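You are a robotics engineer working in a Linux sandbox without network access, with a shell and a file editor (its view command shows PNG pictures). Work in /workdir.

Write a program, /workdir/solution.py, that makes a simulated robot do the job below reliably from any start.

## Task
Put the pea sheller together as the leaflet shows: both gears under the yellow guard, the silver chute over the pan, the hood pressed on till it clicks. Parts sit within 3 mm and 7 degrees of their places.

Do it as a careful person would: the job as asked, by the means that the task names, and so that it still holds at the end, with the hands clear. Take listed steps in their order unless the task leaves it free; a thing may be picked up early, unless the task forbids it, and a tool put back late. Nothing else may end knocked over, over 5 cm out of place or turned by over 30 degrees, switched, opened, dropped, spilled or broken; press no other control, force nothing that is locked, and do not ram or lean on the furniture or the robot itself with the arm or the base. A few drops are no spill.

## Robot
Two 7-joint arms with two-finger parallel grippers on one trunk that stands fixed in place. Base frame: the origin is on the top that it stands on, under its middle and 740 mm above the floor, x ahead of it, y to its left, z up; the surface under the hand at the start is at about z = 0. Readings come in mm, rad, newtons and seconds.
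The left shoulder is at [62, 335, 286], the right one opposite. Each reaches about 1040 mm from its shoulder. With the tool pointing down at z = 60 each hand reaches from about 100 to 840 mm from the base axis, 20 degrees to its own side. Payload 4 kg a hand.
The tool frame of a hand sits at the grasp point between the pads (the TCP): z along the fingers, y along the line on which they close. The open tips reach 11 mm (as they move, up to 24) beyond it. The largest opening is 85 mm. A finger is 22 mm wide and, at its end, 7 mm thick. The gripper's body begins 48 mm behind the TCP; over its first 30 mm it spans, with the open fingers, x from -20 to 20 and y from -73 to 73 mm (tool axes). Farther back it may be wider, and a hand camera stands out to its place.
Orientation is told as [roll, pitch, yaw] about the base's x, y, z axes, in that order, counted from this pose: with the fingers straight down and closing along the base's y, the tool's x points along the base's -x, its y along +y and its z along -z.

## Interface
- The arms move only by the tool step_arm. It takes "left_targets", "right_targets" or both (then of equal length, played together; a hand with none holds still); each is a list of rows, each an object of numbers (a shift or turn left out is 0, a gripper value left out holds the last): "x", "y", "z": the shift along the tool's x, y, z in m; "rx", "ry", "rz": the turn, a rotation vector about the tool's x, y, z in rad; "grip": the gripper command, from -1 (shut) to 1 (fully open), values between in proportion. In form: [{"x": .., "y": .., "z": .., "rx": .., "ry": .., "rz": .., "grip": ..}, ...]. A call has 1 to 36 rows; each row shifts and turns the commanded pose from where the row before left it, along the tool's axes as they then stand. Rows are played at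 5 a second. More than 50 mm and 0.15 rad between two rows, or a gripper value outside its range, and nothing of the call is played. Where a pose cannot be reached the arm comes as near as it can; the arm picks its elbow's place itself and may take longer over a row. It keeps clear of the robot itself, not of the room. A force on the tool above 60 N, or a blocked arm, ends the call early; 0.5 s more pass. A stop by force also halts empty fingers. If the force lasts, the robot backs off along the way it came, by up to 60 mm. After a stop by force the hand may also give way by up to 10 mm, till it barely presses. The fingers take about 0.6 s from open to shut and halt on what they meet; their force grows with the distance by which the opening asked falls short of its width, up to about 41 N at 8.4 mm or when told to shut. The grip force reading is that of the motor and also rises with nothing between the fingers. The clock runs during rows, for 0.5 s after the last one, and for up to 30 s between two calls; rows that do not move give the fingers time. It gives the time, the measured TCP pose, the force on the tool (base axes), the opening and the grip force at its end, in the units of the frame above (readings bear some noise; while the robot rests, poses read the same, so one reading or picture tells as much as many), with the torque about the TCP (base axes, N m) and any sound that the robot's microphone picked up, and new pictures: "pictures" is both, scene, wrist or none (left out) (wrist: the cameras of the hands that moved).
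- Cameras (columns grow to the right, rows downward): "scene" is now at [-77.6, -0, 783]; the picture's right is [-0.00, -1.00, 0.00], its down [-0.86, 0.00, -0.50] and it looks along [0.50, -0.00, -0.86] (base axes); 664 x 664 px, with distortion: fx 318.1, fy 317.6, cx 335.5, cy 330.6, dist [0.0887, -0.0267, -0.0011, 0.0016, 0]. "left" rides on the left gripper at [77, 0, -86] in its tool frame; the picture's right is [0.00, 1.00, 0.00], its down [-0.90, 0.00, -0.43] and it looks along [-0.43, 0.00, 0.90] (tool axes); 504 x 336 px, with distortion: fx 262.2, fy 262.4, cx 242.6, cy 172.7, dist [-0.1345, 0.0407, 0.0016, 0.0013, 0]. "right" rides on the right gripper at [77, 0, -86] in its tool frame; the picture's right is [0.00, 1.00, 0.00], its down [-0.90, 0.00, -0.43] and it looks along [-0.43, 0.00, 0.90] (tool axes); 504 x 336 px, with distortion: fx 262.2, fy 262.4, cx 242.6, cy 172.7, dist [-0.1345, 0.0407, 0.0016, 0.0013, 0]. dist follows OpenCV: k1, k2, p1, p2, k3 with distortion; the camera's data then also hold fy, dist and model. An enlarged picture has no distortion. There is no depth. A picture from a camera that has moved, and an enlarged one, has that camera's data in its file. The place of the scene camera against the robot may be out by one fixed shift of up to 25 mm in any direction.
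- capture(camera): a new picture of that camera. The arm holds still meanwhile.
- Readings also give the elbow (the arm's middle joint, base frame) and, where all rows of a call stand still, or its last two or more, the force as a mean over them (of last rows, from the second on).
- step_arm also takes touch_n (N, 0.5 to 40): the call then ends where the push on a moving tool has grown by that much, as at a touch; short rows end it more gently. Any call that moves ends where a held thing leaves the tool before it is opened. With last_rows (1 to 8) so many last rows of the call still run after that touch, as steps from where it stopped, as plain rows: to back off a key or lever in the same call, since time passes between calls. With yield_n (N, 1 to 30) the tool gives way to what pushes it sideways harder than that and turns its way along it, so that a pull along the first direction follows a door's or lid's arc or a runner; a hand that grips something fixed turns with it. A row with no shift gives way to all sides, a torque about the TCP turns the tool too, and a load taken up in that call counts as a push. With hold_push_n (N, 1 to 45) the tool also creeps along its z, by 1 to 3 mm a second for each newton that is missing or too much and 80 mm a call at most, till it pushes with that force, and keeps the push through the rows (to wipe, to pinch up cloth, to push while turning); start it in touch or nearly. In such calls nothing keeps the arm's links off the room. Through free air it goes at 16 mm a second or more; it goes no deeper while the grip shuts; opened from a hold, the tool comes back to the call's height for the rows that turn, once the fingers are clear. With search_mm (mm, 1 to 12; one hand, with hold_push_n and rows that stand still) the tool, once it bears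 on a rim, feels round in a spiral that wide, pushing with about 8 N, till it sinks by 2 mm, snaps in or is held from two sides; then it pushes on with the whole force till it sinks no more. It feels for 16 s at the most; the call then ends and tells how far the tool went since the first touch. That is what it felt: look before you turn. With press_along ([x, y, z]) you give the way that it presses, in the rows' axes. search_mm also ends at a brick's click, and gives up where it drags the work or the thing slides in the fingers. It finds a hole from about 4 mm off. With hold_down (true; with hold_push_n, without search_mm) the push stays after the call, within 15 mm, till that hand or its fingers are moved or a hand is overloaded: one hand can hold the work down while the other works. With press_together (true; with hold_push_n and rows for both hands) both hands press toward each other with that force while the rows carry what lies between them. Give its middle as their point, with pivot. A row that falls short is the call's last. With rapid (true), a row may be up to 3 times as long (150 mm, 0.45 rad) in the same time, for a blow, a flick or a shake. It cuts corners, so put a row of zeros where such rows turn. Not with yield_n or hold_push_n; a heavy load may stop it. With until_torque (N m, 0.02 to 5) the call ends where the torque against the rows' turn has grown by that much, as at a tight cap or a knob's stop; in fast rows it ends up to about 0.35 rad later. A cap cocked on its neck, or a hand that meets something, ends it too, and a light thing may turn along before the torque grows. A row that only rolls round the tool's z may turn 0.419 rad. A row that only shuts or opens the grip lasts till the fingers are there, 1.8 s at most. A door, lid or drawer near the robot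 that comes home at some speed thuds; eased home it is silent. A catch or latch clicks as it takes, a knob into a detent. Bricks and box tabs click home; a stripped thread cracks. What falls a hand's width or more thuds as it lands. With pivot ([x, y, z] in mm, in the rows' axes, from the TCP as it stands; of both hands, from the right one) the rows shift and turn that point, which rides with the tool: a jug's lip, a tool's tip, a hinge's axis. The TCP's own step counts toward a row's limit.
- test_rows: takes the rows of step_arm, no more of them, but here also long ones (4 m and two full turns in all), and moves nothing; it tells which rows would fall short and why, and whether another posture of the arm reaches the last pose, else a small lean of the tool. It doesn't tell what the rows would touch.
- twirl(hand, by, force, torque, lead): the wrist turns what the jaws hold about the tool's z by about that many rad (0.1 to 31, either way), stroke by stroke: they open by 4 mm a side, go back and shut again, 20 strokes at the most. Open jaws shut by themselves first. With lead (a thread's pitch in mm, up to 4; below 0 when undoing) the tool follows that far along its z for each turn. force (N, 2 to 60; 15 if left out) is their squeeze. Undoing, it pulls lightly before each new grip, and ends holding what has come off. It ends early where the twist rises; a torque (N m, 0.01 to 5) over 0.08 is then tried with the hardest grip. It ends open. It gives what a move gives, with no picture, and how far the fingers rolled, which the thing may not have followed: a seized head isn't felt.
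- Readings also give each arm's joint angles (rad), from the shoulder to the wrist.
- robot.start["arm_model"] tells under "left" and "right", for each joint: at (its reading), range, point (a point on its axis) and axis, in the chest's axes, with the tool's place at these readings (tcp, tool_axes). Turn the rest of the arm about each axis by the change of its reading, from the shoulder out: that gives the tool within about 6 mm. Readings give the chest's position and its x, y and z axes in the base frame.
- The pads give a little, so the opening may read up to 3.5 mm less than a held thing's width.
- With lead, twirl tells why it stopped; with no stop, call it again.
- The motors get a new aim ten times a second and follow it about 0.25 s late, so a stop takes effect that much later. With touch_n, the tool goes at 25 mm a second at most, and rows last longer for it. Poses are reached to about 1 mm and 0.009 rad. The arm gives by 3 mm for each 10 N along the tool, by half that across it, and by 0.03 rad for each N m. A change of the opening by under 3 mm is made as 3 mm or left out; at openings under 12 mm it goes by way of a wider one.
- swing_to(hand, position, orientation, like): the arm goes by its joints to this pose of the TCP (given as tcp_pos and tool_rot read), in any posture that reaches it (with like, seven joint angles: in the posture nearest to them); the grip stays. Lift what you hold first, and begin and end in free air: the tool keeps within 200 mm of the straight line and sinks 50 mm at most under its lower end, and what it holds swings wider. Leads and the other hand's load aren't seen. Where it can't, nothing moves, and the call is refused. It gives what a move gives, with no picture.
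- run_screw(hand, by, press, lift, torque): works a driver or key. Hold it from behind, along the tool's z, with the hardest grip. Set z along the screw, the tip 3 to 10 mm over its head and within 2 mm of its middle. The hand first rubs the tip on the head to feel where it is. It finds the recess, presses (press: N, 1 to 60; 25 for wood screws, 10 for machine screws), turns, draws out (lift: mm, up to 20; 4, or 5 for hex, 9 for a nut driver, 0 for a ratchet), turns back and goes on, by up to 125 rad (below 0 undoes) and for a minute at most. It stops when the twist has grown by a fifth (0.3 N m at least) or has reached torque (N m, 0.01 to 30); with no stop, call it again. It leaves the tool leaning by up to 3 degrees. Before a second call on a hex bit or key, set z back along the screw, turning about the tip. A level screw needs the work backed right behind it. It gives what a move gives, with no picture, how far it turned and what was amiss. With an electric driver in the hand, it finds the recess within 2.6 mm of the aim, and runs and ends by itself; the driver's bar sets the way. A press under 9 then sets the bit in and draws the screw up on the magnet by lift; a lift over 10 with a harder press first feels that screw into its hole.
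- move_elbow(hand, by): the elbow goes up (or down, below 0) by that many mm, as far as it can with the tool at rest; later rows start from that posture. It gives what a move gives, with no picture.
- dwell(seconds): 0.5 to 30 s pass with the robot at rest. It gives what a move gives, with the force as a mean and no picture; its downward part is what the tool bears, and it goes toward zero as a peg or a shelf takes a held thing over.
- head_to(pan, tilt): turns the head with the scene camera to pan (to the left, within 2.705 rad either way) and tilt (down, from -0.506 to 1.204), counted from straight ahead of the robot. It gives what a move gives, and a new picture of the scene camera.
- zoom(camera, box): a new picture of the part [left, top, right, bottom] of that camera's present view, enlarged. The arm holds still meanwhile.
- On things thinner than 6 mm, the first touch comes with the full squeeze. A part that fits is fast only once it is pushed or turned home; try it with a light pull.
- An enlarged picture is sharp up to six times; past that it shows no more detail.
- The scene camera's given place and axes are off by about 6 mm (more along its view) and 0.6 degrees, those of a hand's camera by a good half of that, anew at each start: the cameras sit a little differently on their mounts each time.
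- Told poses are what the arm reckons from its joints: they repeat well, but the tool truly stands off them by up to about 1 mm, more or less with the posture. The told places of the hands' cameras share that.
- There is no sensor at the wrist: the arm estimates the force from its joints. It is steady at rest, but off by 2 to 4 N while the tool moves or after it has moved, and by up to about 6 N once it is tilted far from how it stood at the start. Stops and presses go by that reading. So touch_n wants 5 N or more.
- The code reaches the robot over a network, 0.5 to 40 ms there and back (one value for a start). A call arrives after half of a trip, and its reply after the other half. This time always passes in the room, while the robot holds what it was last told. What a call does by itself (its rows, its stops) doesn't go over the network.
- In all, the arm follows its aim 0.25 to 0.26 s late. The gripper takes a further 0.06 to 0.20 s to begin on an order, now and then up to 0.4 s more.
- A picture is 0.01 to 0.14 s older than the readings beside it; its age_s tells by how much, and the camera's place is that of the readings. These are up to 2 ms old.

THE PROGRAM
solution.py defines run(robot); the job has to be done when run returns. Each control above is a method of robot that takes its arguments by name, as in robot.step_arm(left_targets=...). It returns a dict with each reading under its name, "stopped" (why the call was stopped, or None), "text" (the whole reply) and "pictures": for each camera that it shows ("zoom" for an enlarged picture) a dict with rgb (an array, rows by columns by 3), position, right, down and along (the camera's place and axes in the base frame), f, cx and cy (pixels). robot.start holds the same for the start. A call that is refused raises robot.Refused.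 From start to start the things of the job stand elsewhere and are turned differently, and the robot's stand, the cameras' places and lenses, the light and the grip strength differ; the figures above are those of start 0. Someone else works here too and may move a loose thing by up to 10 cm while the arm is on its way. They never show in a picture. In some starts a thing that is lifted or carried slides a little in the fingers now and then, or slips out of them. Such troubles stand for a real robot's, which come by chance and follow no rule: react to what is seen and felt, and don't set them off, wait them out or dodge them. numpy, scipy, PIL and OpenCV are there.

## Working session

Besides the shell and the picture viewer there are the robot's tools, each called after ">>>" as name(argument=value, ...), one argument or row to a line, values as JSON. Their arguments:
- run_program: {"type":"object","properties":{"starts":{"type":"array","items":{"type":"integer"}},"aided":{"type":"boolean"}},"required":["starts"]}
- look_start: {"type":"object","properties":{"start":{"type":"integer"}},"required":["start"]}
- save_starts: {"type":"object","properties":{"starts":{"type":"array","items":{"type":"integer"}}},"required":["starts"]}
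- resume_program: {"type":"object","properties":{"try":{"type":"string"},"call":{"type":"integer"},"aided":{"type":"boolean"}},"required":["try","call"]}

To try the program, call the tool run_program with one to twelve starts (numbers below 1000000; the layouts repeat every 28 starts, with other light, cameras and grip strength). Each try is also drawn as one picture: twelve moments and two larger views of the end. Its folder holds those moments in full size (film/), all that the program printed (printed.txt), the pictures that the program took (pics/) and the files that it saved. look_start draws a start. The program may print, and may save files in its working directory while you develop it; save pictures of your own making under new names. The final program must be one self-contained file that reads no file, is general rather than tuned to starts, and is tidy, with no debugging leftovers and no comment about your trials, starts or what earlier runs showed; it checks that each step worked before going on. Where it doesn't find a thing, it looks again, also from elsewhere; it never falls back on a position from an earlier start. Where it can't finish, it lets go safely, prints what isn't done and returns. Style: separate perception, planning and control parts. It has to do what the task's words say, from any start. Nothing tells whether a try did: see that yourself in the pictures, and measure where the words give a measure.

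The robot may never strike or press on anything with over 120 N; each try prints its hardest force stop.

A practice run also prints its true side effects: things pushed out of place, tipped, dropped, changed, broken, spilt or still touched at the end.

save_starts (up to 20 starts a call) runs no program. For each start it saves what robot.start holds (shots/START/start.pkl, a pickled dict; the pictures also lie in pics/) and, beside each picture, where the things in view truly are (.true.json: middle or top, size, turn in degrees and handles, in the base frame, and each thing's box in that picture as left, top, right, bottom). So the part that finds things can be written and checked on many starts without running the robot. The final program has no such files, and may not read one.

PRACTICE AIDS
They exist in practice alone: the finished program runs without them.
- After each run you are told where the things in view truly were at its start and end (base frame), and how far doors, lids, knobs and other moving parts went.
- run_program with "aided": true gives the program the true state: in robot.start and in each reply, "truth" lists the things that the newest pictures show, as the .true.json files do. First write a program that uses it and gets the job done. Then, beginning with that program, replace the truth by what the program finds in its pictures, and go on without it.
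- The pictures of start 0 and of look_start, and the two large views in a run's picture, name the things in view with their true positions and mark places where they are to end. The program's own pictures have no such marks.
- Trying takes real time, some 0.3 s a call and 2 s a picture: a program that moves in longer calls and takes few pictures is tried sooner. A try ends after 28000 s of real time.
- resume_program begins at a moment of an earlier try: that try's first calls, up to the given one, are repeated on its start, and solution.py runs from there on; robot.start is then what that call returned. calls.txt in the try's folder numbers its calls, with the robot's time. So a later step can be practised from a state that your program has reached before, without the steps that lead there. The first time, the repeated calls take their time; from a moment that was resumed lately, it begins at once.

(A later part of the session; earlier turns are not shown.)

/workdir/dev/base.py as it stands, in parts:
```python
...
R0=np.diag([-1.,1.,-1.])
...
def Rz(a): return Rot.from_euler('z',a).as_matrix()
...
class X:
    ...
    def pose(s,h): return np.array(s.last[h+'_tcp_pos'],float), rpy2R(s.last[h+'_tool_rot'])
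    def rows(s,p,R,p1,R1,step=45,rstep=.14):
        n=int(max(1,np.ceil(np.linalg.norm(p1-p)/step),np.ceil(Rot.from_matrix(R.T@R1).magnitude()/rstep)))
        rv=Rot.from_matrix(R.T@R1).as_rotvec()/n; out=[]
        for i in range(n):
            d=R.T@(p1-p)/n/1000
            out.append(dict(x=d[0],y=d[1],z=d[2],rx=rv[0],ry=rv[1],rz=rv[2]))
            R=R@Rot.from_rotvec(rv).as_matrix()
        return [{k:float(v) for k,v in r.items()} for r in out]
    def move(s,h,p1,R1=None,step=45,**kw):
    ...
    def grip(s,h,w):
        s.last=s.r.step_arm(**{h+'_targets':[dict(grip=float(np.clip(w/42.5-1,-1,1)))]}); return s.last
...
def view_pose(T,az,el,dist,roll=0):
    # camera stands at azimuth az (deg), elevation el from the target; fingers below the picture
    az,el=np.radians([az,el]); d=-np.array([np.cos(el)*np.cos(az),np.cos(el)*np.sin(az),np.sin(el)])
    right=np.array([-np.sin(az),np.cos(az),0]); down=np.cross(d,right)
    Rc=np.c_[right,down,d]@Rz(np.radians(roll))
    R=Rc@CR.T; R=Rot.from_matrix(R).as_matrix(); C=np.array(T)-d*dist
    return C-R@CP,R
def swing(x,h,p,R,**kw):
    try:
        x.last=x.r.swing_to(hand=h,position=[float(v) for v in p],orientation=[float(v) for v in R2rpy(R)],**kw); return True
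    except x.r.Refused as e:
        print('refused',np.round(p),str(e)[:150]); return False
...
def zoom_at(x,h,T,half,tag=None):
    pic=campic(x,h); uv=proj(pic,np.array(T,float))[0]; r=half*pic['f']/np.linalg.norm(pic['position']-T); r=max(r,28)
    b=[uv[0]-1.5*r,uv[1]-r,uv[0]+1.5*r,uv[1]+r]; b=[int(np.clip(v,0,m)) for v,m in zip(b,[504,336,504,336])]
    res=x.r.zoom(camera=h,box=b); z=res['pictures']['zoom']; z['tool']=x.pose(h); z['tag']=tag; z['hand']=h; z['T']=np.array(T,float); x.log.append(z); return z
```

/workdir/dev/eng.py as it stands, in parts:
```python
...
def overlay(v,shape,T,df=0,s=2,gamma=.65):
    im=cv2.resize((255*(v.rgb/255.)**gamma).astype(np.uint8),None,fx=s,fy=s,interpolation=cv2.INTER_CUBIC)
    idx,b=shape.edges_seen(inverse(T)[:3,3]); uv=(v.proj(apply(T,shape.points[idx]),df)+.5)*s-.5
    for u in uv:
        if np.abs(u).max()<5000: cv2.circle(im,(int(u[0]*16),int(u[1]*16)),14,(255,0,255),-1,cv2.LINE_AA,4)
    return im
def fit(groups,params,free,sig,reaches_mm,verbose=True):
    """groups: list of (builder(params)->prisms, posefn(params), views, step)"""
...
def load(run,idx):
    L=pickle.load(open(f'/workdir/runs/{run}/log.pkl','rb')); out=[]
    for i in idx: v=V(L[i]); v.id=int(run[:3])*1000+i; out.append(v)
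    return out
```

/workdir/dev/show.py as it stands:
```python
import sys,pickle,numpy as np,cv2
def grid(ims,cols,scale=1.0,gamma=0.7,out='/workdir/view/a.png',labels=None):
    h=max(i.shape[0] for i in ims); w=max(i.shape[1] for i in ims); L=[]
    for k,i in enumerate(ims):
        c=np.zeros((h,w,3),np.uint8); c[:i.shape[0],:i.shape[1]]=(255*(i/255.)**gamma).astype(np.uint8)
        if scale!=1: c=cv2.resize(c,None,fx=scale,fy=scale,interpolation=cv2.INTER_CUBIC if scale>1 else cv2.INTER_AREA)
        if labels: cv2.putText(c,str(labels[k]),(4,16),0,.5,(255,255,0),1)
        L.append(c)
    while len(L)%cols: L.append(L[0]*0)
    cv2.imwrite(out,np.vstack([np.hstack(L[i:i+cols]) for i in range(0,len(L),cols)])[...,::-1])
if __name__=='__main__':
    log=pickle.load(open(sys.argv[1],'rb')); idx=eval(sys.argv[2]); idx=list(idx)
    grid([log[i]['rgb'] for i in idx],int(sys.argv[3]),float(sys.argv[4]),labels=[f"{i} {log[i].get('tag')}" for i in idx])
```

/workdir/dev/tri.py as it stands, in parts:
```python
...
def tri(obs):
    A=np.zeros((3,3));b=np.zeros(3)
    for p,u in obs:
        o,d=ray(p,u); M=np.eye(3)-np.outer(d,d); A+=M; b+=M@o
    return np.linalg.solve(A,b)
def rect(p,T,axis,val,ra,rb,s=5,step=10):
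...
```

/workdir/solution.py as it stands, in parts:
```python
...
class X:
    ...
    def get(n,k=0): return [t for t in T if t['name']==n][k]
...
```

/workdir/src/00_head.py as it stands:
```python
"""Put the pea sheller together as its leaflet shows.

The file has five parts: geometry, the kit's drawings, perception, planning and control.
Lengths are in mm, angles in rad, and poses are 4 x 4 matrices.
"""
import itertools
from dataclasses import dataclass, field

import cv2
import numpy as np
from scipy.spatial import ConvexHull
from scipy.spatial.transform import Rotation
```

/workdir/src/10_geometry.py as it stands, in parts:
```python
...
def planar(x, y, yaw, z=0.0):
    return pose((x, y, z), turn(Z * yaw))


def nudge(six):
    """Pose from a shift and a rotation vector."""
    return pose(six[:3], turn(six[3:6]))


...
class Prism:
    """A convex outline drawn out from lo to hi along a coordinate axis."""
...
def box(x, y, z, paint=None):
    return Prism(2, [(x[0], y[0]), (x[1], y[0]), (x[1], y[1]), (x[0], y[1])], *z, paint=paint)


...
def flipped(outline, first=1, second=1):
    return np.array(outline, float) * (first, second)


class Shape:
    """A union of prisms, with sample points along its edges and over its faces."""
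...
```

View /workdir/view/a.png

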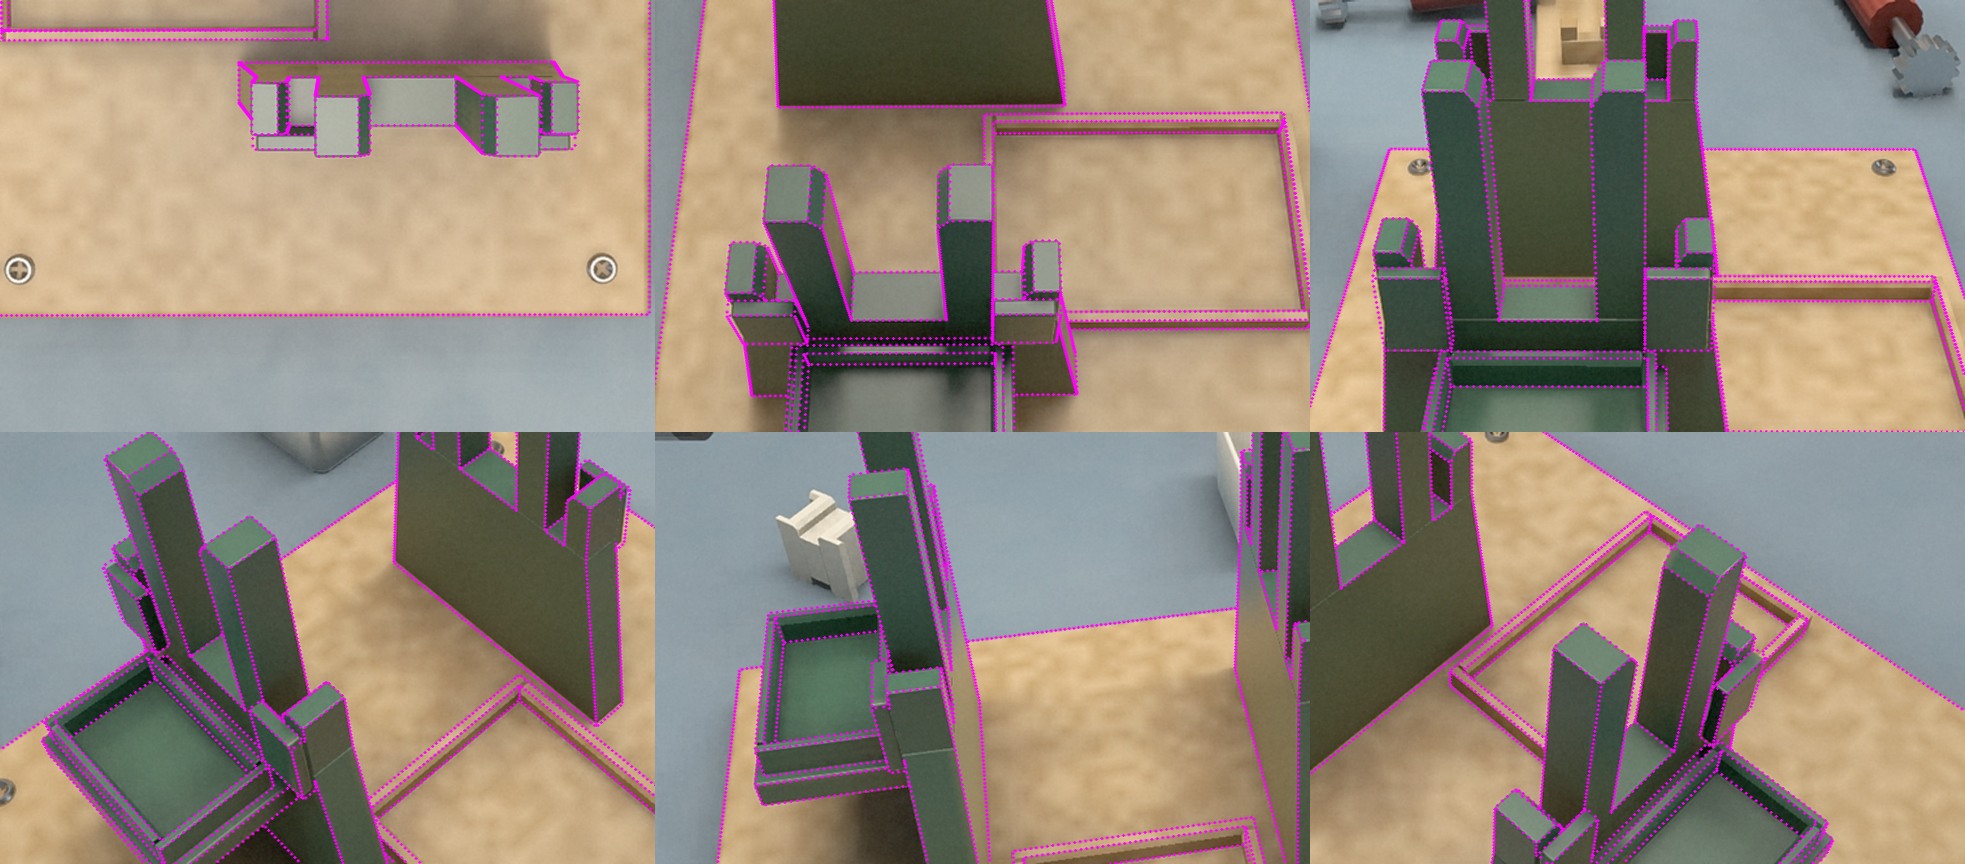

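```bash
cd /workdir/dev; cat > fit_frame.py <<'E'
from eng import *
def rim(x0,x1,y0,y1,z0,z1,t,c,h):
    sec=lambda a,s:[(a,z0),(a+s*t,z0),(a+s*t,z1),(a+s*c,z1),(a,z1-h)]
    return [Prism(1,sec(x0,-1),y0-t,y1+t),Prism(1,sec(x1,1),y0-t,y1+t),Prism(0,sec(y0,-1),x0-t,x1+t),Prism(0,sec(y1,1),x0-t,x1+t)]
def frame(P):
    g=type('g',(),P)
    pr=[box((-g.bx,g.bx),(g.by0,g.by1),(0,g.bz))]
    for s in(-1,1):
        pr.append(Prism(0,[(-g.cb,g.bz),(g.cb,g.bz),(g.ct,g.cz),(-g.ct,g.cz)],s*g.x0,s*g.x1))
        for t in(-1,1):
            pr.append(Prism(0,flipped([(g.p0,g.cz),(g.p1,g.cz),(g.p1,g.pz),(g.pc,g.pz),(g.p0,g.pzc)],t),s*g.x0,s*g.x1))
            pr.append(Prism(0,flipped([(g.w0,g.cz),(g.ct,g.cz),(g.ct,g.wz),(g.wc,g.wz),(g.w0,g.wzc)],t),s*g.x0,s*g.x1))
            pr.append(Prism(1,flipped([(g.x1,g.ez0),(g.e1,g.ez0),(g.e1,g.ez),(g.ec,g.ez),(g.x1,g.ezc)],s),t*g.p1,t*g.ey))
    pr+=rim(-g.r0,g.r0,g.ry1,g.ry2,g.bz,g.rz,g.rt,g.rc,g.rh)
    pr+=rim(g.sx1,g.sx2,-g.sy0,g.sy0,g.sz1,g.sz2,g.st,g.sc,g.sh)
    pr+=[box((g.sx,-g.x1),(-g.sy,g.sy),(g.sz0,g.sz1))]
    return pr
D=dict(bx=115,by0=-125,by1=75,bz=16,cb=46,ct=37,cz=86,x0=40,x1=52,p0=11,p1=22,pz=147.5,pc=13.5,pzc=143.5,w0=29,wz=106,wc=31,wzc=103,ez0=80,e1=56,ez=102,ec=53.5,ezc=100,ey=36,
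 r0=29.5,ry1=-113,ry2=-24,rz=24,rt=3.5,rc=1.5,rh=2.5,sx=-89.5,sy=27,sz0=64,sz1=71,sz2=80,sx1=-84.5,sx2=-59.5,sy0=21.7,st=3,sc=1.2,sh=2)
if __name__=='__main__':
    views=load('004_start7',range(33))
    for i,v in enumerate(views): v.id=i//3
    P=pickle.load(open('/workdir/dev/frameP.pkl','rb')); P.update(D)
    pf=lambda P:planar(P['fx'],P['fy'],P['fyaw'])
    cam=[f'left_c{i}' for i in range(6)]; sig={'fyaw':.05,'left_c3':.01,'left_c4':.01,'left_c5':.01,'left_df':.01}
    vv=[f'v{k}_{i}' for k in range(11) for i in range(3)]; sig.update({k:.1 for k in vv})
    G=[(frame,pf,views,2.5)]
    P,camT=fit(G,P,['fx','fy','fyaw']+cam+vv,sig,[1.5,1])
    P,camT=fit(G,P,['fx','fy','fyaw','left_df']+cam+vv+[k for k in D if k!='bz'],sig,[1.5,1,1,.7,.7,.5,.5])
    print(np.array([P[k] for k in vv]).reshape(-1,3).round(2).tolist())
    pickle.dump(P,open('/workdir/dev/frameP2.pkl','wb'))
    sh=Shape(frame(P),1.5)
    a=[overlay(views[i],sh,camT(P,views[i])@pf(P),P['left_df'],s=3)[::-1,::-1].copy() for i in (10,19)]
    grid([a[0][300:,:900],a[1][100:796,600:1500]],2,gamma=1)
E
time python3 fit_frame.py
```

```text
n 37349 median |r| 0.243
{'fx': 319.64, 'fy': -140.21, 'fyaw': -1.5739, 'left_c0': -1.12, 'left_c1': 0.11, 'left_c2': 0.76, 'left_c3': 0.0012, 'left_c4': 0.0058, 'left_c5': 0.0054}
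n 36321 median |r| 0.138
{'fx': 319.93, 'fy': -139.71, 'fyaw': -1.571, 'left_df': 0.0002, 'left_c0': -1.59, 'left_c1': -1.03, 'left_c2': -4.31, 'left_c3': -0.002, 'left_c4': 0.0071, 'left_c5': 0.0029, 'bx': 116.07, 'by0': -126.51, 'by1': 75.05, 'cb': 46.82, 'ct': 37.66, 'cz': 85.7, 'x0': 40.91, 'x1': 52.92, 'p0': 11.34, 'p1': 22.34, 'pz': 148.03, 'pc': 13.76, 'pzc': 143.98, 'w0': 29.64, 'wz': 106.19, 'wc': 31.57, 'wzc': 103.19, 'ez0': 79.78, 'e1': 57.02, 'ez': 101.91, 'ec': 53.49, 'ezc': 100.27, 'ey': 36.46, 'r0': 30.07, 'ry1': -114.94, 'ry2': -24.17, 'rz': 23.4, 'rt': 3.66, 'rc': 0.99, 'rh': 2.88, 'sx': -90.59, 'sy': 27.48, 'sz0': 63.48, 'sz1': 71.88, 'sz2': 80.14, 'sx1': -85.61, 'sx2': -60.37, 'sy0': 21.83, 'st': 3.02, 'sc': 1.24, 'sh': 1.68}
[[0.02, -0.04, 0.05], [-0.03, 0.14, -0.11], [0.08, 0.05, -0.21], [-0.07, -0.13, -0.15], [-0.17, 0.03, -0.37], [0.15, -0.09, 0.16], [0.02, -0.1, -0.06], [-0.12, -0.23, 0.18], [0.19, 0.17, 0.28], [-0.05, 0.1, 0.05], [-0.03, 0.1, 0.09]]
real	0m20.152s
user	0m22.143s
sys	0m0.397s
```

View /workdir/view/a.png

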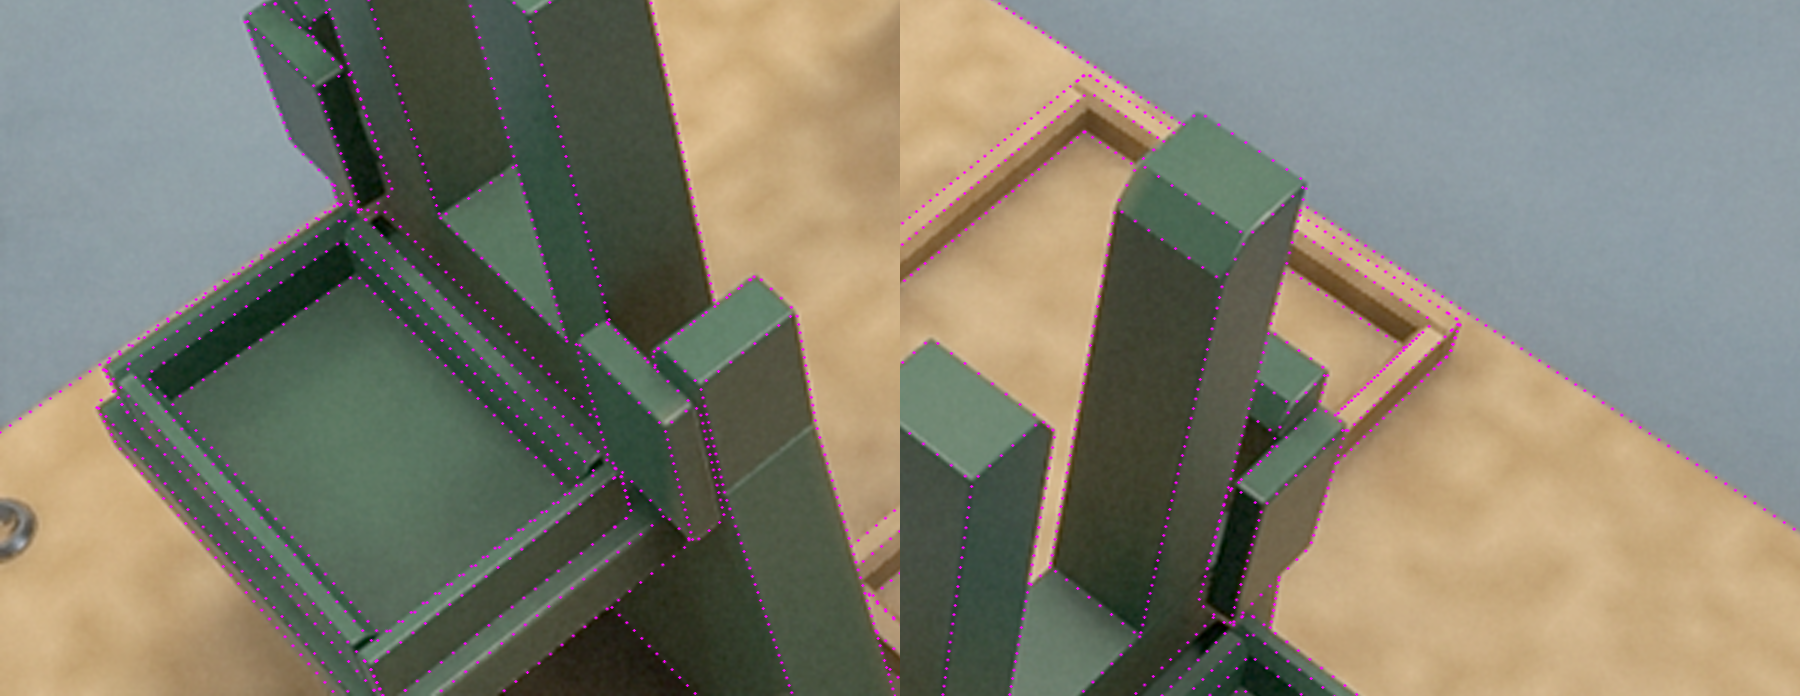

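```bash
cd /workdir; cat dev/base.py > solution.py; cat >> solution.py <<'E'
def run(robot):
    x=X(robot); t0=time.time()
    x.move('right',[250,-520,420])
    F=np.array([320.,-140,0]); h='left'
    for p,yaw in [((330,-140,190),90),((330,-140,330),90),((330,-140,480),90),((230,-140,260),90),((430,-140,260),90),((330,-40,260),90),((330,-230,260),90),((320,-140,230),0),((320,-140,230),180)]:
        if swing(x,h,np.array(p,float),Rz(np.radians(yaw-180))@R0): zoom_at(x,h,F+[0,0,90],90,f'{p} {yaw}')
    print('t',time.time()-t0)
    swing(x,'left',[330,120,300],R0)
    p,R=x.pose('left')
    r=robot.test_rows(left_targets=x.rows(p,R,p+[700,0,-100],R,200)); print(r)
    r=robot.test_rows(left_targets=x.rows(p,R,p+[-330,-120,-250],R,100)); print(r)
    r=robot.test_rows(left_targets=x.rows(p,R,p+[50,0,0],R,100)); print(r)
    r=robot.test_rows(left_targets=[dict(rz=1.5)]*4); print(r)
    print('t',time.time()-t0)
    # hood
    Rh=Rz(np.radians(-84))@R0
    swing(x,'right',[466,-504,200],Rh) or swing(x,'right',[466,-504,200],Rz(np.pi)@Rh)
    x.grip('right',40); x.move('right',[466,-504,70]); x.move('right',[466,-504,41],touch_n=8); print(x.grip('right',0)['text'])
    x.move('right',[466,-504,300]); p,R=x.pose('right')
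    zoom_at(x,'right',p,70,'hood in hand')
    x.move('right',[380,-130,480]); p,R=x.pose('right')
    for yaw in(0,90):
        Rr=Rz(np.radians(yaw))@R0
        if not swing(x,'right',p,Rr): continue
        for el in (-25,0):
            for rl in(0,180,90,-90):
                pl,Rl=view_pose(p+[0,0,-20 if el else 50],90,el,300,rl)
                if swing(x,'left',pl,Rl):
                    zoom_at(x,'left',p+[0,0,-20 if el else 60],50 if el else 130,f'hood {yaw} {el}'); break
    x.move('right',[466,-504,300],Rh); x.move('right',[466,-504,60]); x.move('right',[466,-504,38],touch_n=8); x.grip('right',40); x.move('right',[466,-504,300]); x.move('right',[380,-130,480])
    for yaw in(0,90):
        if not swing(x,'right',[380,-130,480],Rz(np.radians(yaw))@R0): continue
        for w in (85,45,19):
            x.grip('right',w); print(w,x.last['right_gripper_width'])
            z=zoom_at(x,'left',p+[0,0,40],75,f'grip {yaw} {w}'); z['other']=x.pose('right'); z['w']=x.last['right_gripper_width']
        z=zoom_at(x,'left',p+[0,0,120],190,f'grip {yaw} {w}'); z['other']=x.pose('right'); z['w']=x.last['right_gripper_width']
    print('t',time.time()-t0)
    pickle.dump(x.log,open('log.pkl','wb'))
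E
```

```text
(no output)
```

>>> run_program(
  starts=[7],
  aided=true,
)

```text
start 7: the program ran to its end; ended at 168 s after 65 calls; force stops 0; side effects: none; picture: runs/006_start7/film.png
truly, at the start (base frame, mm): pea pan middle [459.0, -239.0, 17.0], turned 3.0 degrees; bronze bearing middle [353.0, 21.0, 7.0], turned 75.0 degrees; bronze bearing middle [237.0, 30.0, 7.0], turned 88.0 degrees; nylon bearing middle [285.0, 247.0, 13.0], turned -132.0 degrees; nylon bearing middle [456.0, -52.0, 13.0], turned 139.0 degrees; pressure block middle [319.0, 169.0, 10.0], turned 77.0 degrees; pressure block middle [388.0, 164.0, 10.0], turned -54.0 degrees; crank roller middle [216.0, -404.0, 11.0], turned -81.0 degrees; plain roller middle [383.0, -395.0, 18.0], turned -173.0 degrees; feed chute middle [106.0, 210.0, 23.0], turned -54.0 degrees; hull chute middle [388.0, 240.0, 18.0], turned -174.0 degrees; gear guard middle [522.0, 92.0, 38.0], turned 10.0 degrees; roller hood middle [466.0, -504.0, 16.0], turned -84.0 degrees; roller rest middle [324.0, -381.0, 14.0], turned -86.0 degrees
truly, at the end (base frame, mm): pea pan middle [459.0, -239.0, 17.0], turned 3.0 degrees; bronze bearing middle [353.0, 21.0, 7.0], turned 75.0 degrees; bronze bearing middle [237.0, 30.0, 7.0], turned 88.0 degrees; nylon bearing middle [285.0, 247.0, 13.0], turned -132.0 degrees; nylon bearing middle [456.0, -52.0, 13.0], turned 139.0 degrees; pressure block middle [319.0, 169.0, 10.0], turned 77.0 degrees; pressure block middle [388.0, 164.0, 10.0], turned -54.0 degrees; crank roller middle [216.0, -404.0, 11.0], turned -81.0 degrees; plain roller middle [383.0, -395.0, 18.0], turned -173.0 degrees; feed chute middle [106.0, 210.0, 23.0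], turned -54.0 degrees; hull chute middle [388.0, 240.0, 18.0], turned -174.0 degrees; gear guard middle [522.0, 92.0, 38.0], turned 10.0 degrees; roller hood middle [467.0, -504.0, 16.0], turned -77.0 degrees
], 'size': [24.0, 42.0, 75.0], 'yaw': 10.0, 'tilt': 0, 'foot_top_z': [0.0, 75.0]}, {'name': 'roller hood', 'centre': [466.0, -504.0, 16.0], 'size': [117.0, 53.0, 31.0], 'yaw': -84.0, 'tilt': 0, 'foot_top_z': [0.0, 31.0]}, {'name': 'roller rest', 'centre': [324.0, -381.0, 14.0], 'size': [120.0, 48.0, 27.0], 'yaw': -86.0, 'tilt': 0, 'foot_top_z': [0.0, 27.0]}], 'pictures': {}}
t 129.413232088089
move right [ 466 -504   70] -> [ 465.9 -504.4   69.9] rot err 0.004 None [-0.08  0.66  0.49  1.86 -0.45  0.74  2.49]
move right [ 466 -504   41] -> [ 465.7 -504.    40.9] rot err 0.003 None [-0.11  0.72  0.44  1.88 -0.48  0.66  2.52]
t: 52.5
left_tcp_pos: [329.9, 120.4, 300.4]
left_tool_rot: [0.0, 0.0, -0.002]
left_force: [1.3, -0.8, -1.3]
left_mean force: [1.25, -0.72, -1.4]
left_ft_torque: [0.07, -0.02, -0.17]
left_gripper_width: 85.2
left_grip_force: 0.1
left_joint angles: [0.386, 0.112, -0.302, 1.77, 0.035, 1.264, 2.445]
left_elbow: [103.9, 318.2, 703.8]
right_tcp_pos: [465.7, -504.0, 40.9]
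right_tool_rot: [-0.002, 0.0, -1.466]
right_force: [-0.3, -0.3, 1.3]
right_mean force: [-0.37, 0.15, 1.52]
right_ft_torque: [0.03, -0.09, -0.02]
right_gripper_width: 10.1
right_grip_force: 64.8
right_joint angles: [-0.11, 0.716, 0.443, 1.876, -0.478, 0.658, 2.519]
right_elbow: [336.0, -367.1, 602.0]
right joints allow a turn about the tool's z of: [6.283, -1.92]
chest position: [-0.0, 0.1, 285.8]
chest axes: [[1.0, 0.0, 0.0], [0.0, 1.0, 0.0], [0.0, 0.0, 1.0]]
head pan, tilt: [-0.232, 1.117]
move right [ 466 -504  300] -> [ 466.6 -504.   299.7] rot err 0.002 None [ 0.02  0.36  0.62  1.49 -0.21  1.36  2.29]
move right [ 380 -130  480] -> [ 379.9 -131.6  479.4] rot err 0.0 None [ 0.79  0.18  0.32  1.11 -0.06  1.86  1.18]
refused [380.  26. 350.] it found no way there; nothing moved
refused [380.  26. 350.] it found no way there; nothing moved
move right [ 466 -504  300] -> [ 460.2 -489.4  305.9] rot err 0.122 None [ 0.36  1.09  2.09  1.53 -1.05  2.05 -3.05]
move right [ 466 -504   60] -> [ 465.7 -505.    60.1] rot err 0.007 None [ 0.37  1.41  1.72  1.88 -1.37  1.66 -2.96]
move right [ 466 -504   38] -> [ 466.6 -504.3   41.1] rot err 0.0 None [ 0.37  1.44  1.69  1.89 -1.41  1.64 -2.96]
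move right [ 466 -504  300] -> [ 464.4 -503.7  298.3] rot err 0.0 None [ 0.33  1.09  2.06  1.52 -1.06  2.03 -3.06]
move right [ 380 -130  480] -> [ 456.9 -476.2  310.1] rot err 0.013 None [ 0.41  1.07  2.1   1.55 -1.03  2.04 -3.07]
85 85.2
45 45.1
19 19.2
85 84.7
45 44.9
19 18.7
t 633.3311715126038
```

```bash
cd /workdir; ls runs; cat runs/006*/printed.txt | cut -c1-600
```

```text
003_start7
004_start7
005_start7
006_start7
move right [ 250 -520  420] -> [ 250.7 -519.6  420.1] rot err 0.002 None [ 1.24 -0.74  0.86  1.62  0.6   1.99  2.88]
refused [ 330. -140.  480.] it found no way there; nothing moved
t 116.76295709609985
{'stopped': None, 'text': 'left hand would fall short: row 3, 4 (row 3: joint 4 at its end (1 is at the shoulder); short by 143.0 mm and 0.0 rad; no clear posture reaches the last pose from here)', 'left hand would fall short': 'row 3, 4 (row 3: joint 4 at its end (1 is at the shoulder); short by 143.0 mm and 0.0 rad; no clear posture reaches the last pose from here)', 'truth': [{'name': 'pea pan', 'centre': [459.0, -239.0, 17.0], 'size': [57.0, 87.0, 34.0], 'yaw': 3.0, 'tilt': 0, 'foot_top_z': [0.0, 34.0]}, {'name': 'bronze bearing', 'centre': [353.0, 21.0, 7.0], 'size': [19.0, 29.0, 14.0], '
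{'stopped': None, 'text': "left hand would fall short: row 4, 5 (row 4: the arm would meet the robot's body; short by 16.0 mm and 0.0 rad; no clear posture reaches the last pose from here)", 'left hand would fall short': "row 4, 5 (row 4: the arm would meet the robot's body; short by 16.0 mm and 0.0 rad; no clear posture reaches the last pose from here)", 'truth': [{'name': 'pea pan', 'centre': [459.0, -239.0, 17.0], 'size': [57.0, 87.0, 34.0], 'yaw': 3.0, 'tilt': 0, 'foot_top_z': [0.0, 34.0]}, {'name': 'bronze bearing', 'centre': [353.0, 21.0, 7.0], 'size': [19.0, 29.0, 14.0], 'yaw': 75.0, 't
{'stopped': None, 'text': 'every row is in reach', 'every row is in reach': '', 'truth': [{'name': 'pea pan', 'centre': [459.0, -239.0, 17.0], 'size': [57.0, 87.0, 34.0], 'yaw': 3.0, 'tilt': 0, 'foot_top_z': [0.0, 34.0]}, {'name': 'bronze bearing', 'centre': [353.0, 21.0, 7.0], 'size': [19.0, 29.0, 14.0], 'yaw': 75.0, 'tilt': 0, 'foot_top_z': [0.0, 14.0]}, {'name': 'bronze bearing', 'centre': [237.0, 30.0, 7.0], 'size': [19.0, 29.0, 14.0], 'yaw': 88.0, 'tilt': 0, 'foot_top_z': [0.0, 14.0]}, {'name': 'nylon bearing', 'centre': [285.0, 247.0, 13.0], 'size': [19.0, 29.0, 27.0], 'yaw': -132.0, 'ti
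{'stopped': None, 'text': 'left hand would fall short: row 2, 3, 4 (row 2: joint 6, 7 at its end (1 is at the shoulder); short by 1.0 mm and 1.1 rad; another posture of the arm reaches the last pose)', 'left hand would fall short': 'row 2, 3, 4 (row 2: joint 6, 7 at its end (1 is at the shoulder); short by 1.0 mm and 1.1 rad; another posture of the arm reaches the last pose)', 'truth': [{'name': 'pea pan', 'centre': [459.0, -239.0, 17.0], 'size': [57.0, 87.0, 34.0], 'yaw': 3.0, 'tilt': 0, 'foot_top_z': [0.0, 34.0]}, {'name': 'bronze bearing', 'centre': [353.0, 21.0, 7.0], 'size': [19.0, 29.0, 
t 129.413232088089
move right [ 466 -504   70] -> [ 465.9 -504.4   69.9] rot err 0.004 None [-0.08  0.66  0.49  1.86 -0.45  0.74  2.49]
move right [ 466 -504   41] -> [ 465.7 -504.    40.9] rot err 0.003 None [-0.11  0.72  0.44  1.88 -0.48  0.66  2.52]
t: 52.5
left_tcp_pos: [329.9, 120.4, 300.4]
left_tool_rot: [0.0, 0.0, -0.002]
left_force: [1.3, -0.8, -1.3]
left_mean force: [1.25, -0.72, -1.4]
left_ft_torque: [0.07, -0.02, -0.17]
left_gripper_width: 85.2
left_grip_force: 0.1
left_joint angles: [0.386, 0.112, -0.302, 1.77, 0.035, 1.264, 2.445]
left_elbow: [103.9, 318.2, 703.8]
right_tcp_pos: [465.7, -504.0, 40.9]
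right_tool_rot: [-0.002, 0.0, -1.466]
right_force: [-0.3, -0.3, 1.3]
right_mean force: [-0.37, 0.15, 1.52]
right_ft_torque: [0.03, -0.09, -0.02]
right_gripper_width: 10.1
right_grip_force: 64.8
right_joint angles: [-0.11, 0.716, 0.443, 1.876, -0.478, 0.658, 2.519]
right_elbow: [336.0, -367.1, 602.0]
right joints allow a turn about the tool's z of: [6.283, -1.92]
chest position: [-0.0, 0.1, 285.8]
chest axes: [[1.0, 0.0, 0.0], [0.0, 1.0, 0.0], [0.0, 0.0, 1.0]]
head pan, tilt: [-0.232, 1.117]
move right [ 466 -504  300] -> [ 466.6 -504.   299.7] rot err 0.002 None [ 0.02  0.36  0.62  1.49 -0.21  1.36  2.29]
move right [ 380 -130  480] -> [ 379.9 -131.6  479.4] rot err 0.0 None [ 0.79  0.18  0.32  1.11 -0.06  1.86  1.18]
refused [380.  26. 350.] it found no way there; nothing moved
refused [380.  26. 350.] it found no way there; nothing moved
move right [ 466 -504  300] -> [ 460.2 -489.4  305.9] rot err 0.122 None [ 0.36  1.09  2.09  1.53 -1.05  2.05 -3.05]
move right [ 466 -504   60] -> [ 465.7 -505.    60.1] rot err 0.007 None [ 0.37  1.41  1.72  1.88 -1.37  1.66 -2.96]
move right [ 466 -504   38] -> [ 466.6 -504.3   41.1] rot err 0.0 None [ 0.37  1.44  1.69  1.89 -1.41  1.64 -2.96]
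move right [ 466 -504  300] -> [ 464.4 -503.7  298.3] rot err 0.0 None [ 0.33  1.09  2.06  1.52 -1.06  2.03 -3.06]
move right [ 380 -130  480] -> [ 456.9 -476.2  310.1] rot err 0.013 None [ 0.41  1.07  2.1   1.55 -1.03  2.04 -3.07]
85 85.2
45 45.1
19 19.2
85 84.7
45 44.9
19 18.7
t 633.3311715126038
```

```bash
cd /workdir; python3 - <<'E'
import sys; sys.path.insert(0,'dev')
from show import *
log=pickle.load(open('runs/006_start7/log.pkl','rb'))
print([(i,z['tag']) for i,z in enumerate(log)])
idx=[8,9,10,11,12,13,15,16,17,19,20]
idx=[i for i in idx if i<len(log)]
grid([log[i]['rgb'] for i in idx],4,.95,gamma=.55,labels=[f"{i} {log[i].get('tag')}" for i in idx])
E
tr '\n' ';' < runs/006_start7/calls.txt
```

```text
[(0, '(330, -140, 190) 90'), (1, '(330, -140, 330) 90'), (2, '(230, -140, 260) 90'), (3, '(430, -140, 260) 90'), (4, '(330, -40, 260) 90'), (5, '(330, -230, 260) 90'), (6, '(320, -140, 230) 0'), (7, '(320, -140, 230) 180'), (8, 'hood in hand'), (9, 'hood 0 -25'), (10, 'hood 0 0'), (11, 'hood 90 -25'), (12, 'hood 90 0'), (13, 'grip 0 85'), (14, 'grip 0 45'), (15, 'grip 0 19'), (16, 'grip 0 19'), (17, 'grip 90 85'), (18, 'grip 90 45'), (19, 'grip 90 19'), (20, 'grip 90 19')]
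1 2.9 s step_arm;2 17.1 s swing_to;3 17.1 s zoom;4 18.8 s swing_to;5 18.8 s zoom;6 20.5 s swing_to;7 20.5 s zoom;8 22.5 s swing_to;9 22.6 s zoom;10 24.8 s swing_to;11 24.8 s zoom;12 27.4 s swing_to;13 27.4 s zoom;14 31.5 s swing_to;15 31.5 s zoom;16 40.7 s swing_to;17 40.7 s zoom;18 43.6 s swing_to;19 43.6 s test_rows;20 43.6 s test_rows;21 43.6 s test_rows;22 43.7 s test_rows;23 47.5 s swing_to;24 48.6 s step_arm;25 49.7 s step_arm;26 51.4 s step_arm;27 52.5 s step_arm;28 55.0 s step_arm;29 55.0 s zoom;30 58.2 s step_arm;31 63.3 s swing_to;32 72.7 s swing_to;33 72.7 s zoom;34 83.0 s swing_to;35 83.0 s zoom;36 96.7 s swing_to;37 107.0 s swing_to;38 107.0 s zoom;39 117.3 s swing_to;40 117.3 s zoom;41 122.5 s step_arm;42 124.2 s step_arm;43 125.6 s step_arm;44 127.1 s step_arm;45 129.0 s step_arm;46 129.7 s step_arm;47 146.9 s swing_to;48 148.1 s step_arm;49 148.1 s zoom;50 149.2 s step_arm;51 149.2 s zoom;52 150.3 s step_arm;53 150.3 s zoom;54 150.4 s zoom;55 164.8 s swing_to;56 165.9 s step_arm;57 165.9 s zoom;58 167.0 s step_arm;59 167.1 s zoom;60 168.0 s step_arm;61 168.0 s zoom;62 168.0 s zoom;
```

View /workdir/view/a.png

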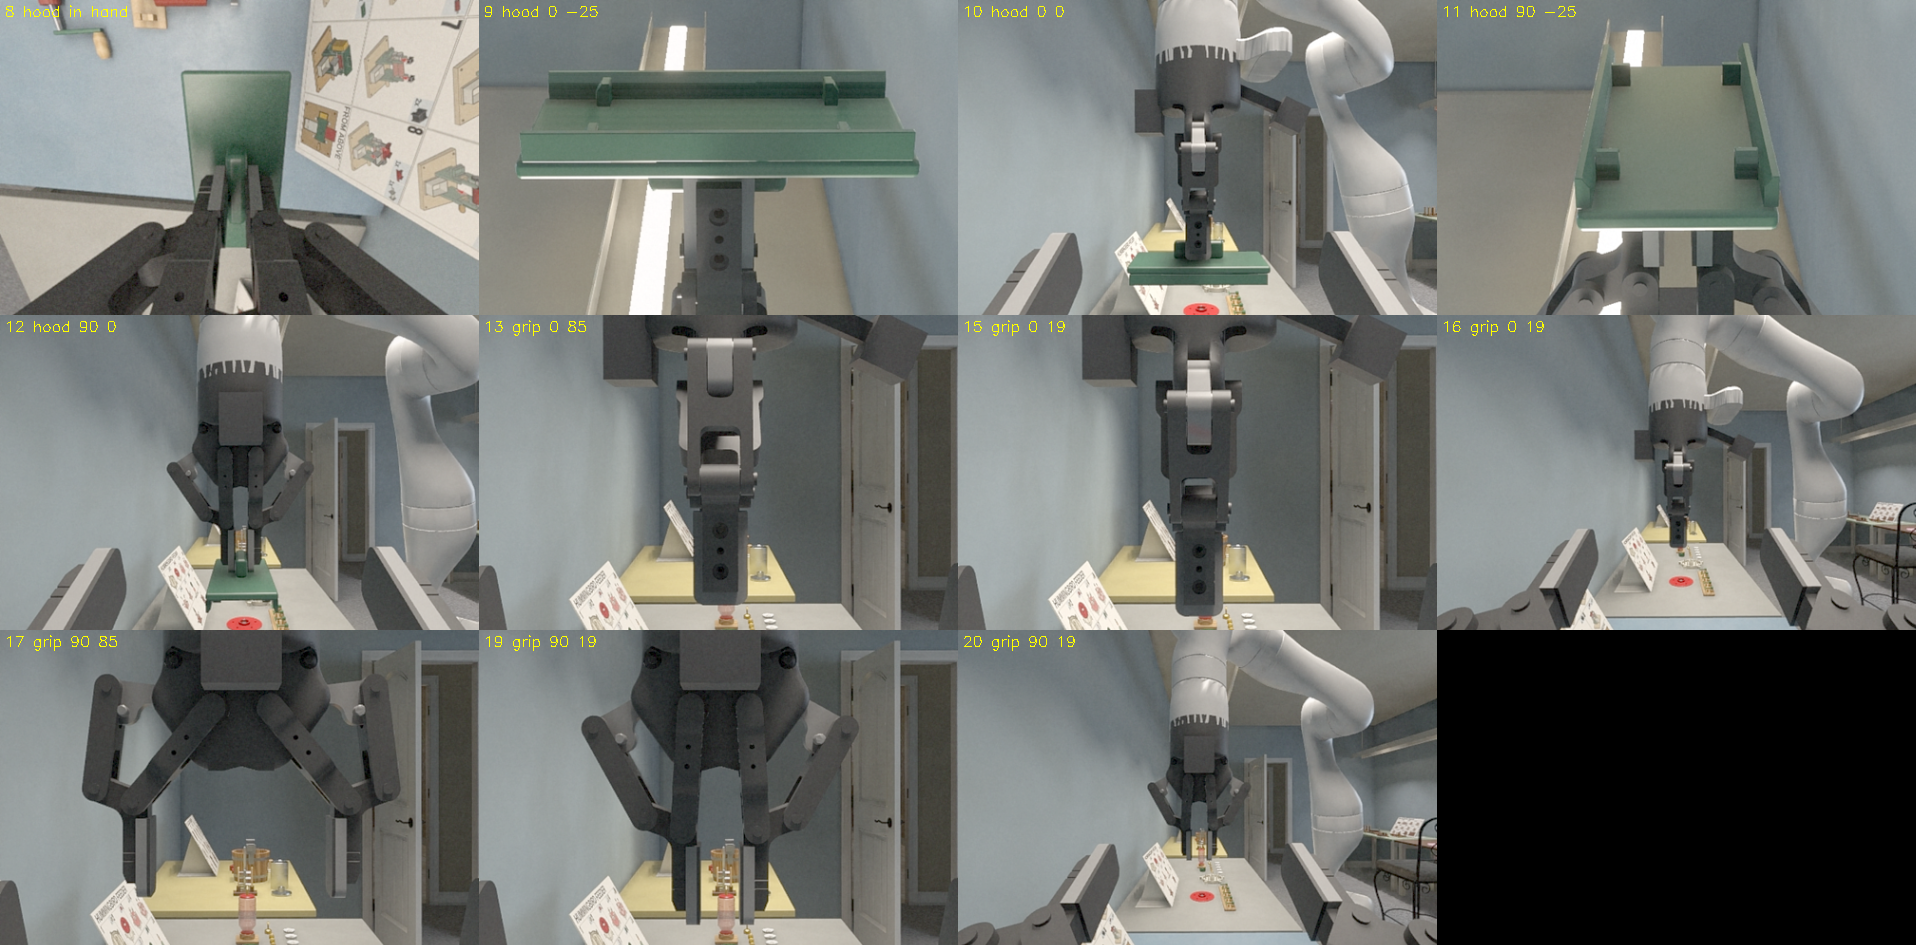

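```bash
cd /workdir/dev; cat > /tmp/a.py <<'E'
import sys; sys.path.insert(0,'/workdir/dev')
from fit_frame import *
views=load('004_start7',range(33))
for i,v in enumerate(views): v.id=i//3
v2=load('006_start7',range(8))
for i,v in enumerate(v2): v.id=11+i
views+=v2*3
P=pickle.load(open('/workdir/dev/frameP2.pkl','rb')); P.update(D); P['left_c2']=1; P['left_df']=0
pf=lambda P:planar(P['fx'],P['fy'],P['fyaw'])
cam=[f'left_c{i}' for i in range(6)]; sig={'fyaw':.05,'left_c3':.01,'left_c4':.01,'left_c5':.01,'left_df':.01,'left_c2':10}
vv=[f'v{k}_{i}' for k in range(19) for i in range(3)]; sig.update({k:.03 for k in vv})
for k in vv: P[k]=0
G=[(frame,pf,views,3)]
P,camT=fit(G,P,['fx','fy','fyaw']+cam+vv,sig,[2,1.5,1])
P,camT=fit(G,P,['fx','fy','fyaw']+cam+vv+[k for k in D],sig,[1.5,1.5,1,1,.7,.7,.5,.5])
print(np.array([P[k] for k in vv]).reshape(-1,3).round(2).tolist())
pickle.dump(P,open('/workdir/dev/frameP3.pkl','wb'))
import tri
L=pickle.load(open('/workdir/runs/006_start7/log.pkl','rb'))
def TT(z): return pose(z['other'][0],z['other'][1]@np.diag([1,-1,-1.]))
for z in L:
    C=pose(z['position'],np.c_[z['right'],z['down'],z['along']])@nudge([P[k] for k in cam]); z['position']=C[:3,3]; z['right'],z['down'],z['along']=C[:3,:3].T
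a=tri.rect(L[17],TT(L[17]),0,-11,(-80,80),(-30,100),3.8)
b=tri.rect(L[19],TT(L[19]),0,-11,(-80,80),(-30,100),3.8)
c=tri.rect(L[16],TT(L[16]),1,0,(-80,130),(-30,330),1.37,20)
d=tri.rect(L[20],TT(L[20]),0,0,(-90,90),(-30,330),1.37,20)
cv2.imwrite('/workdir/view/a.png',np.hstack([x[:490] for x in (a,b,c,d)])[...,::-1])
E
python3 /tmp/a.py
```

```text
n 64959 median |r| 0.27
{'fx': 319.56, 'fy': -140.21, 'fyaw': -1.5717, 'left_c0': -1.63, 'left_c1': -0.3, 'left_c2': 1.22, 'left_c3': 0.0, 'left_c4': 0.0075, 'left_c5': 0.0039}
n 65150 median |r| 0.144
{'fx': 319.57, 'fy': -140.25, 'fyaw': -1.5714, 'left_c0': -1.52, 'left_c1': -1.07, 'left_c2': 2.1, 'left_c3': -0.002, 'left_c4': 0.0071, 'left_c5': 0.0034, 'bx': 113.86, 'by0': -124.12, 'by1': 73.66, 'bz': 17.12, 'cb': 45.99, 'ct': 36.96, 'cz': 85.51, 'x0': 40.2, 'x1': 51.94, 'p0': 11.14, 'p1': 21.9, 'pz': 146.71, 'pc': 13.49, 'pzc': 142.6, 'w0': 29.09, 'wz': 105.63, 'wc': 30.98, 'wzc': 102.66, 'ez0': 79.38, 'e1': 55.87, 'ez': 101.55, 'ec': 52.54, 'ezc': 99.98, 'ey': 35.9, 'r0': 29.32, 'ry1': -112.6, 'ry2': -23.9, 'rz': 24.04, 'rt': 3.75, 'rc': 1.12, 'rh': 1.15, 'sx': -88.78, 'sy': 26.94, 'sz0': 63.67, 'sz1': 72.15, 'sz2': 79.96, 'sx1': -83.98, 'sx2': -59.32, 'sy0': 21.39, 'st': 2.95, 'sc': 1.23, 'sh': 1.53}
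[[-0.01, 0.01, -0.0], [0.02, 0.07, -0.06], [0.07, 0.04, -0.08], [-0.05, -0.06, -0.04], [-0.03, 0.08, -0.06], [0.13, 0.01, 0.02], [0.06, -0.06, -0.03], [-0.1, -0.13, 0.03], [0.12, 0.12, 0.09], [-0.01, 0.06, 0.0], [-0.01, 0.09, 0.03], [-0.06, -0.06, 0.04], [-0.03, 0.12, -0.05], [0.16, 0.04, 0.02], [-0.11, 0.0, 0.05], [-0.12, -0.1, 0.01], [0.06, 0.12, -0.0], [0.02, -0.13, -0.01], [-0.09, -0.23, -0.02]]
```

View /workdir/view/a.png

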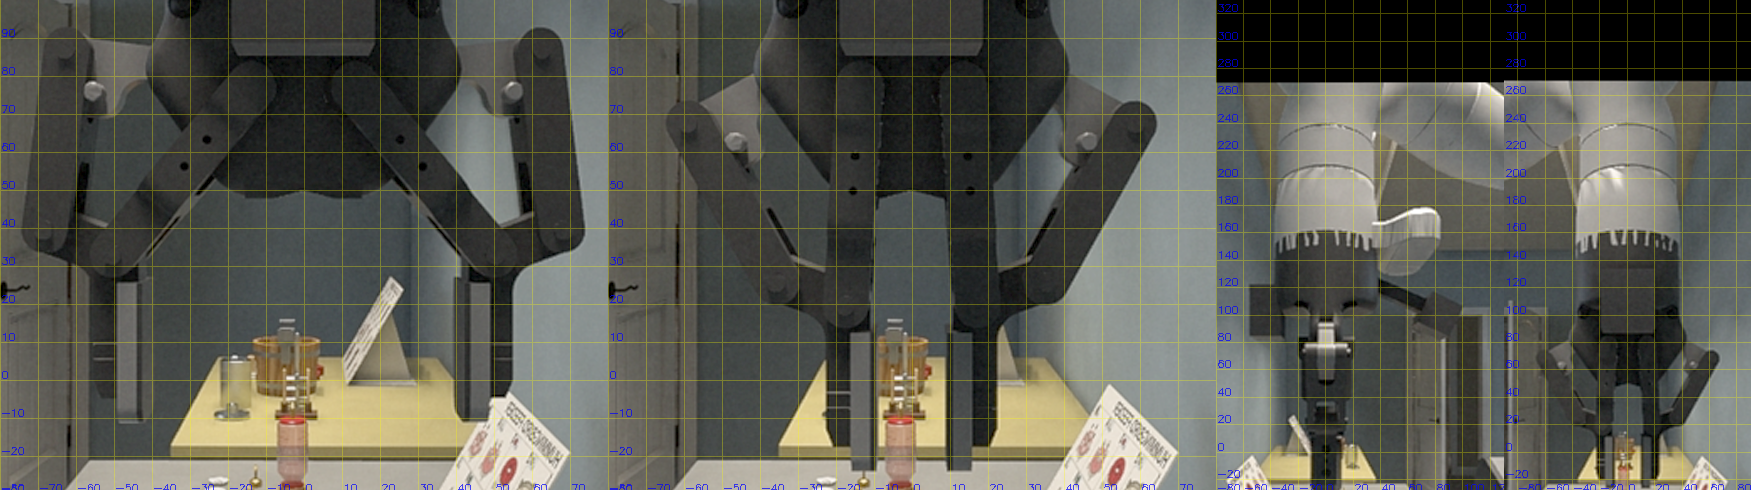

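```bash
cd /workdir/dev; cat > /tmp/a.py <<'E'
import sys; sys.path.insert(0,'/workdir/dev')
from eng import *
import tri
P=pickle.load(open('/workdir/dev/frameP3.pkl','rb')); cam=[f'left_c{i}' for i in range(6)]
L=pickle.load(open('/workdir/runs/005_start7/log.pkl','rb'))
for z in L:
    if z['hand']=='left':
        C=pose(z['position'],np.c_[z['right'],z['down'],z['along']])@nudge([P[k] for k in cam]); z['position']=C[:3,3]; z['right'],z['down'],z['along']=C[:3,:3].T
def TT(z): t=z['truth']; return planar(*t['centre'][:2],np.radians(t['yaw']))
def r(i,*a,**k): return tri.rect(L[i],TT(L[i]),*a,**k)
row1=[r(13,0,29,(-40,40),(-5,52),6),r(20,0,29,(-40,40),(-5,52),6),r(16,1,-31.5,(-60,60),(-5,52),6)]
row2=[r(42,2,18,(-75,75),(-25,25),4),r(46,2,12.5,(-100,100),(-45,45),4),r(39,1,-26,(-65,65),(-5,40),4)]
def hs(l):
    h=max(x.shape[0] for x in l); return np.hstack([np.pad(x,((0,h-x.shape[0]),(0,0),(0,0))) for x in l])
a,b=hs(row1),hs(row2); w=max(a.shape[1],b.shape[1])
cv2.imwrite('/workdir/view/a.png',np.vstack([np.pad(x,((0,0),(0,w-x.shape[1]),(0,0))) for x in(a,b)])[...,::-1])
E
python3 /tmp/a.py
```

```text
(no output)
```

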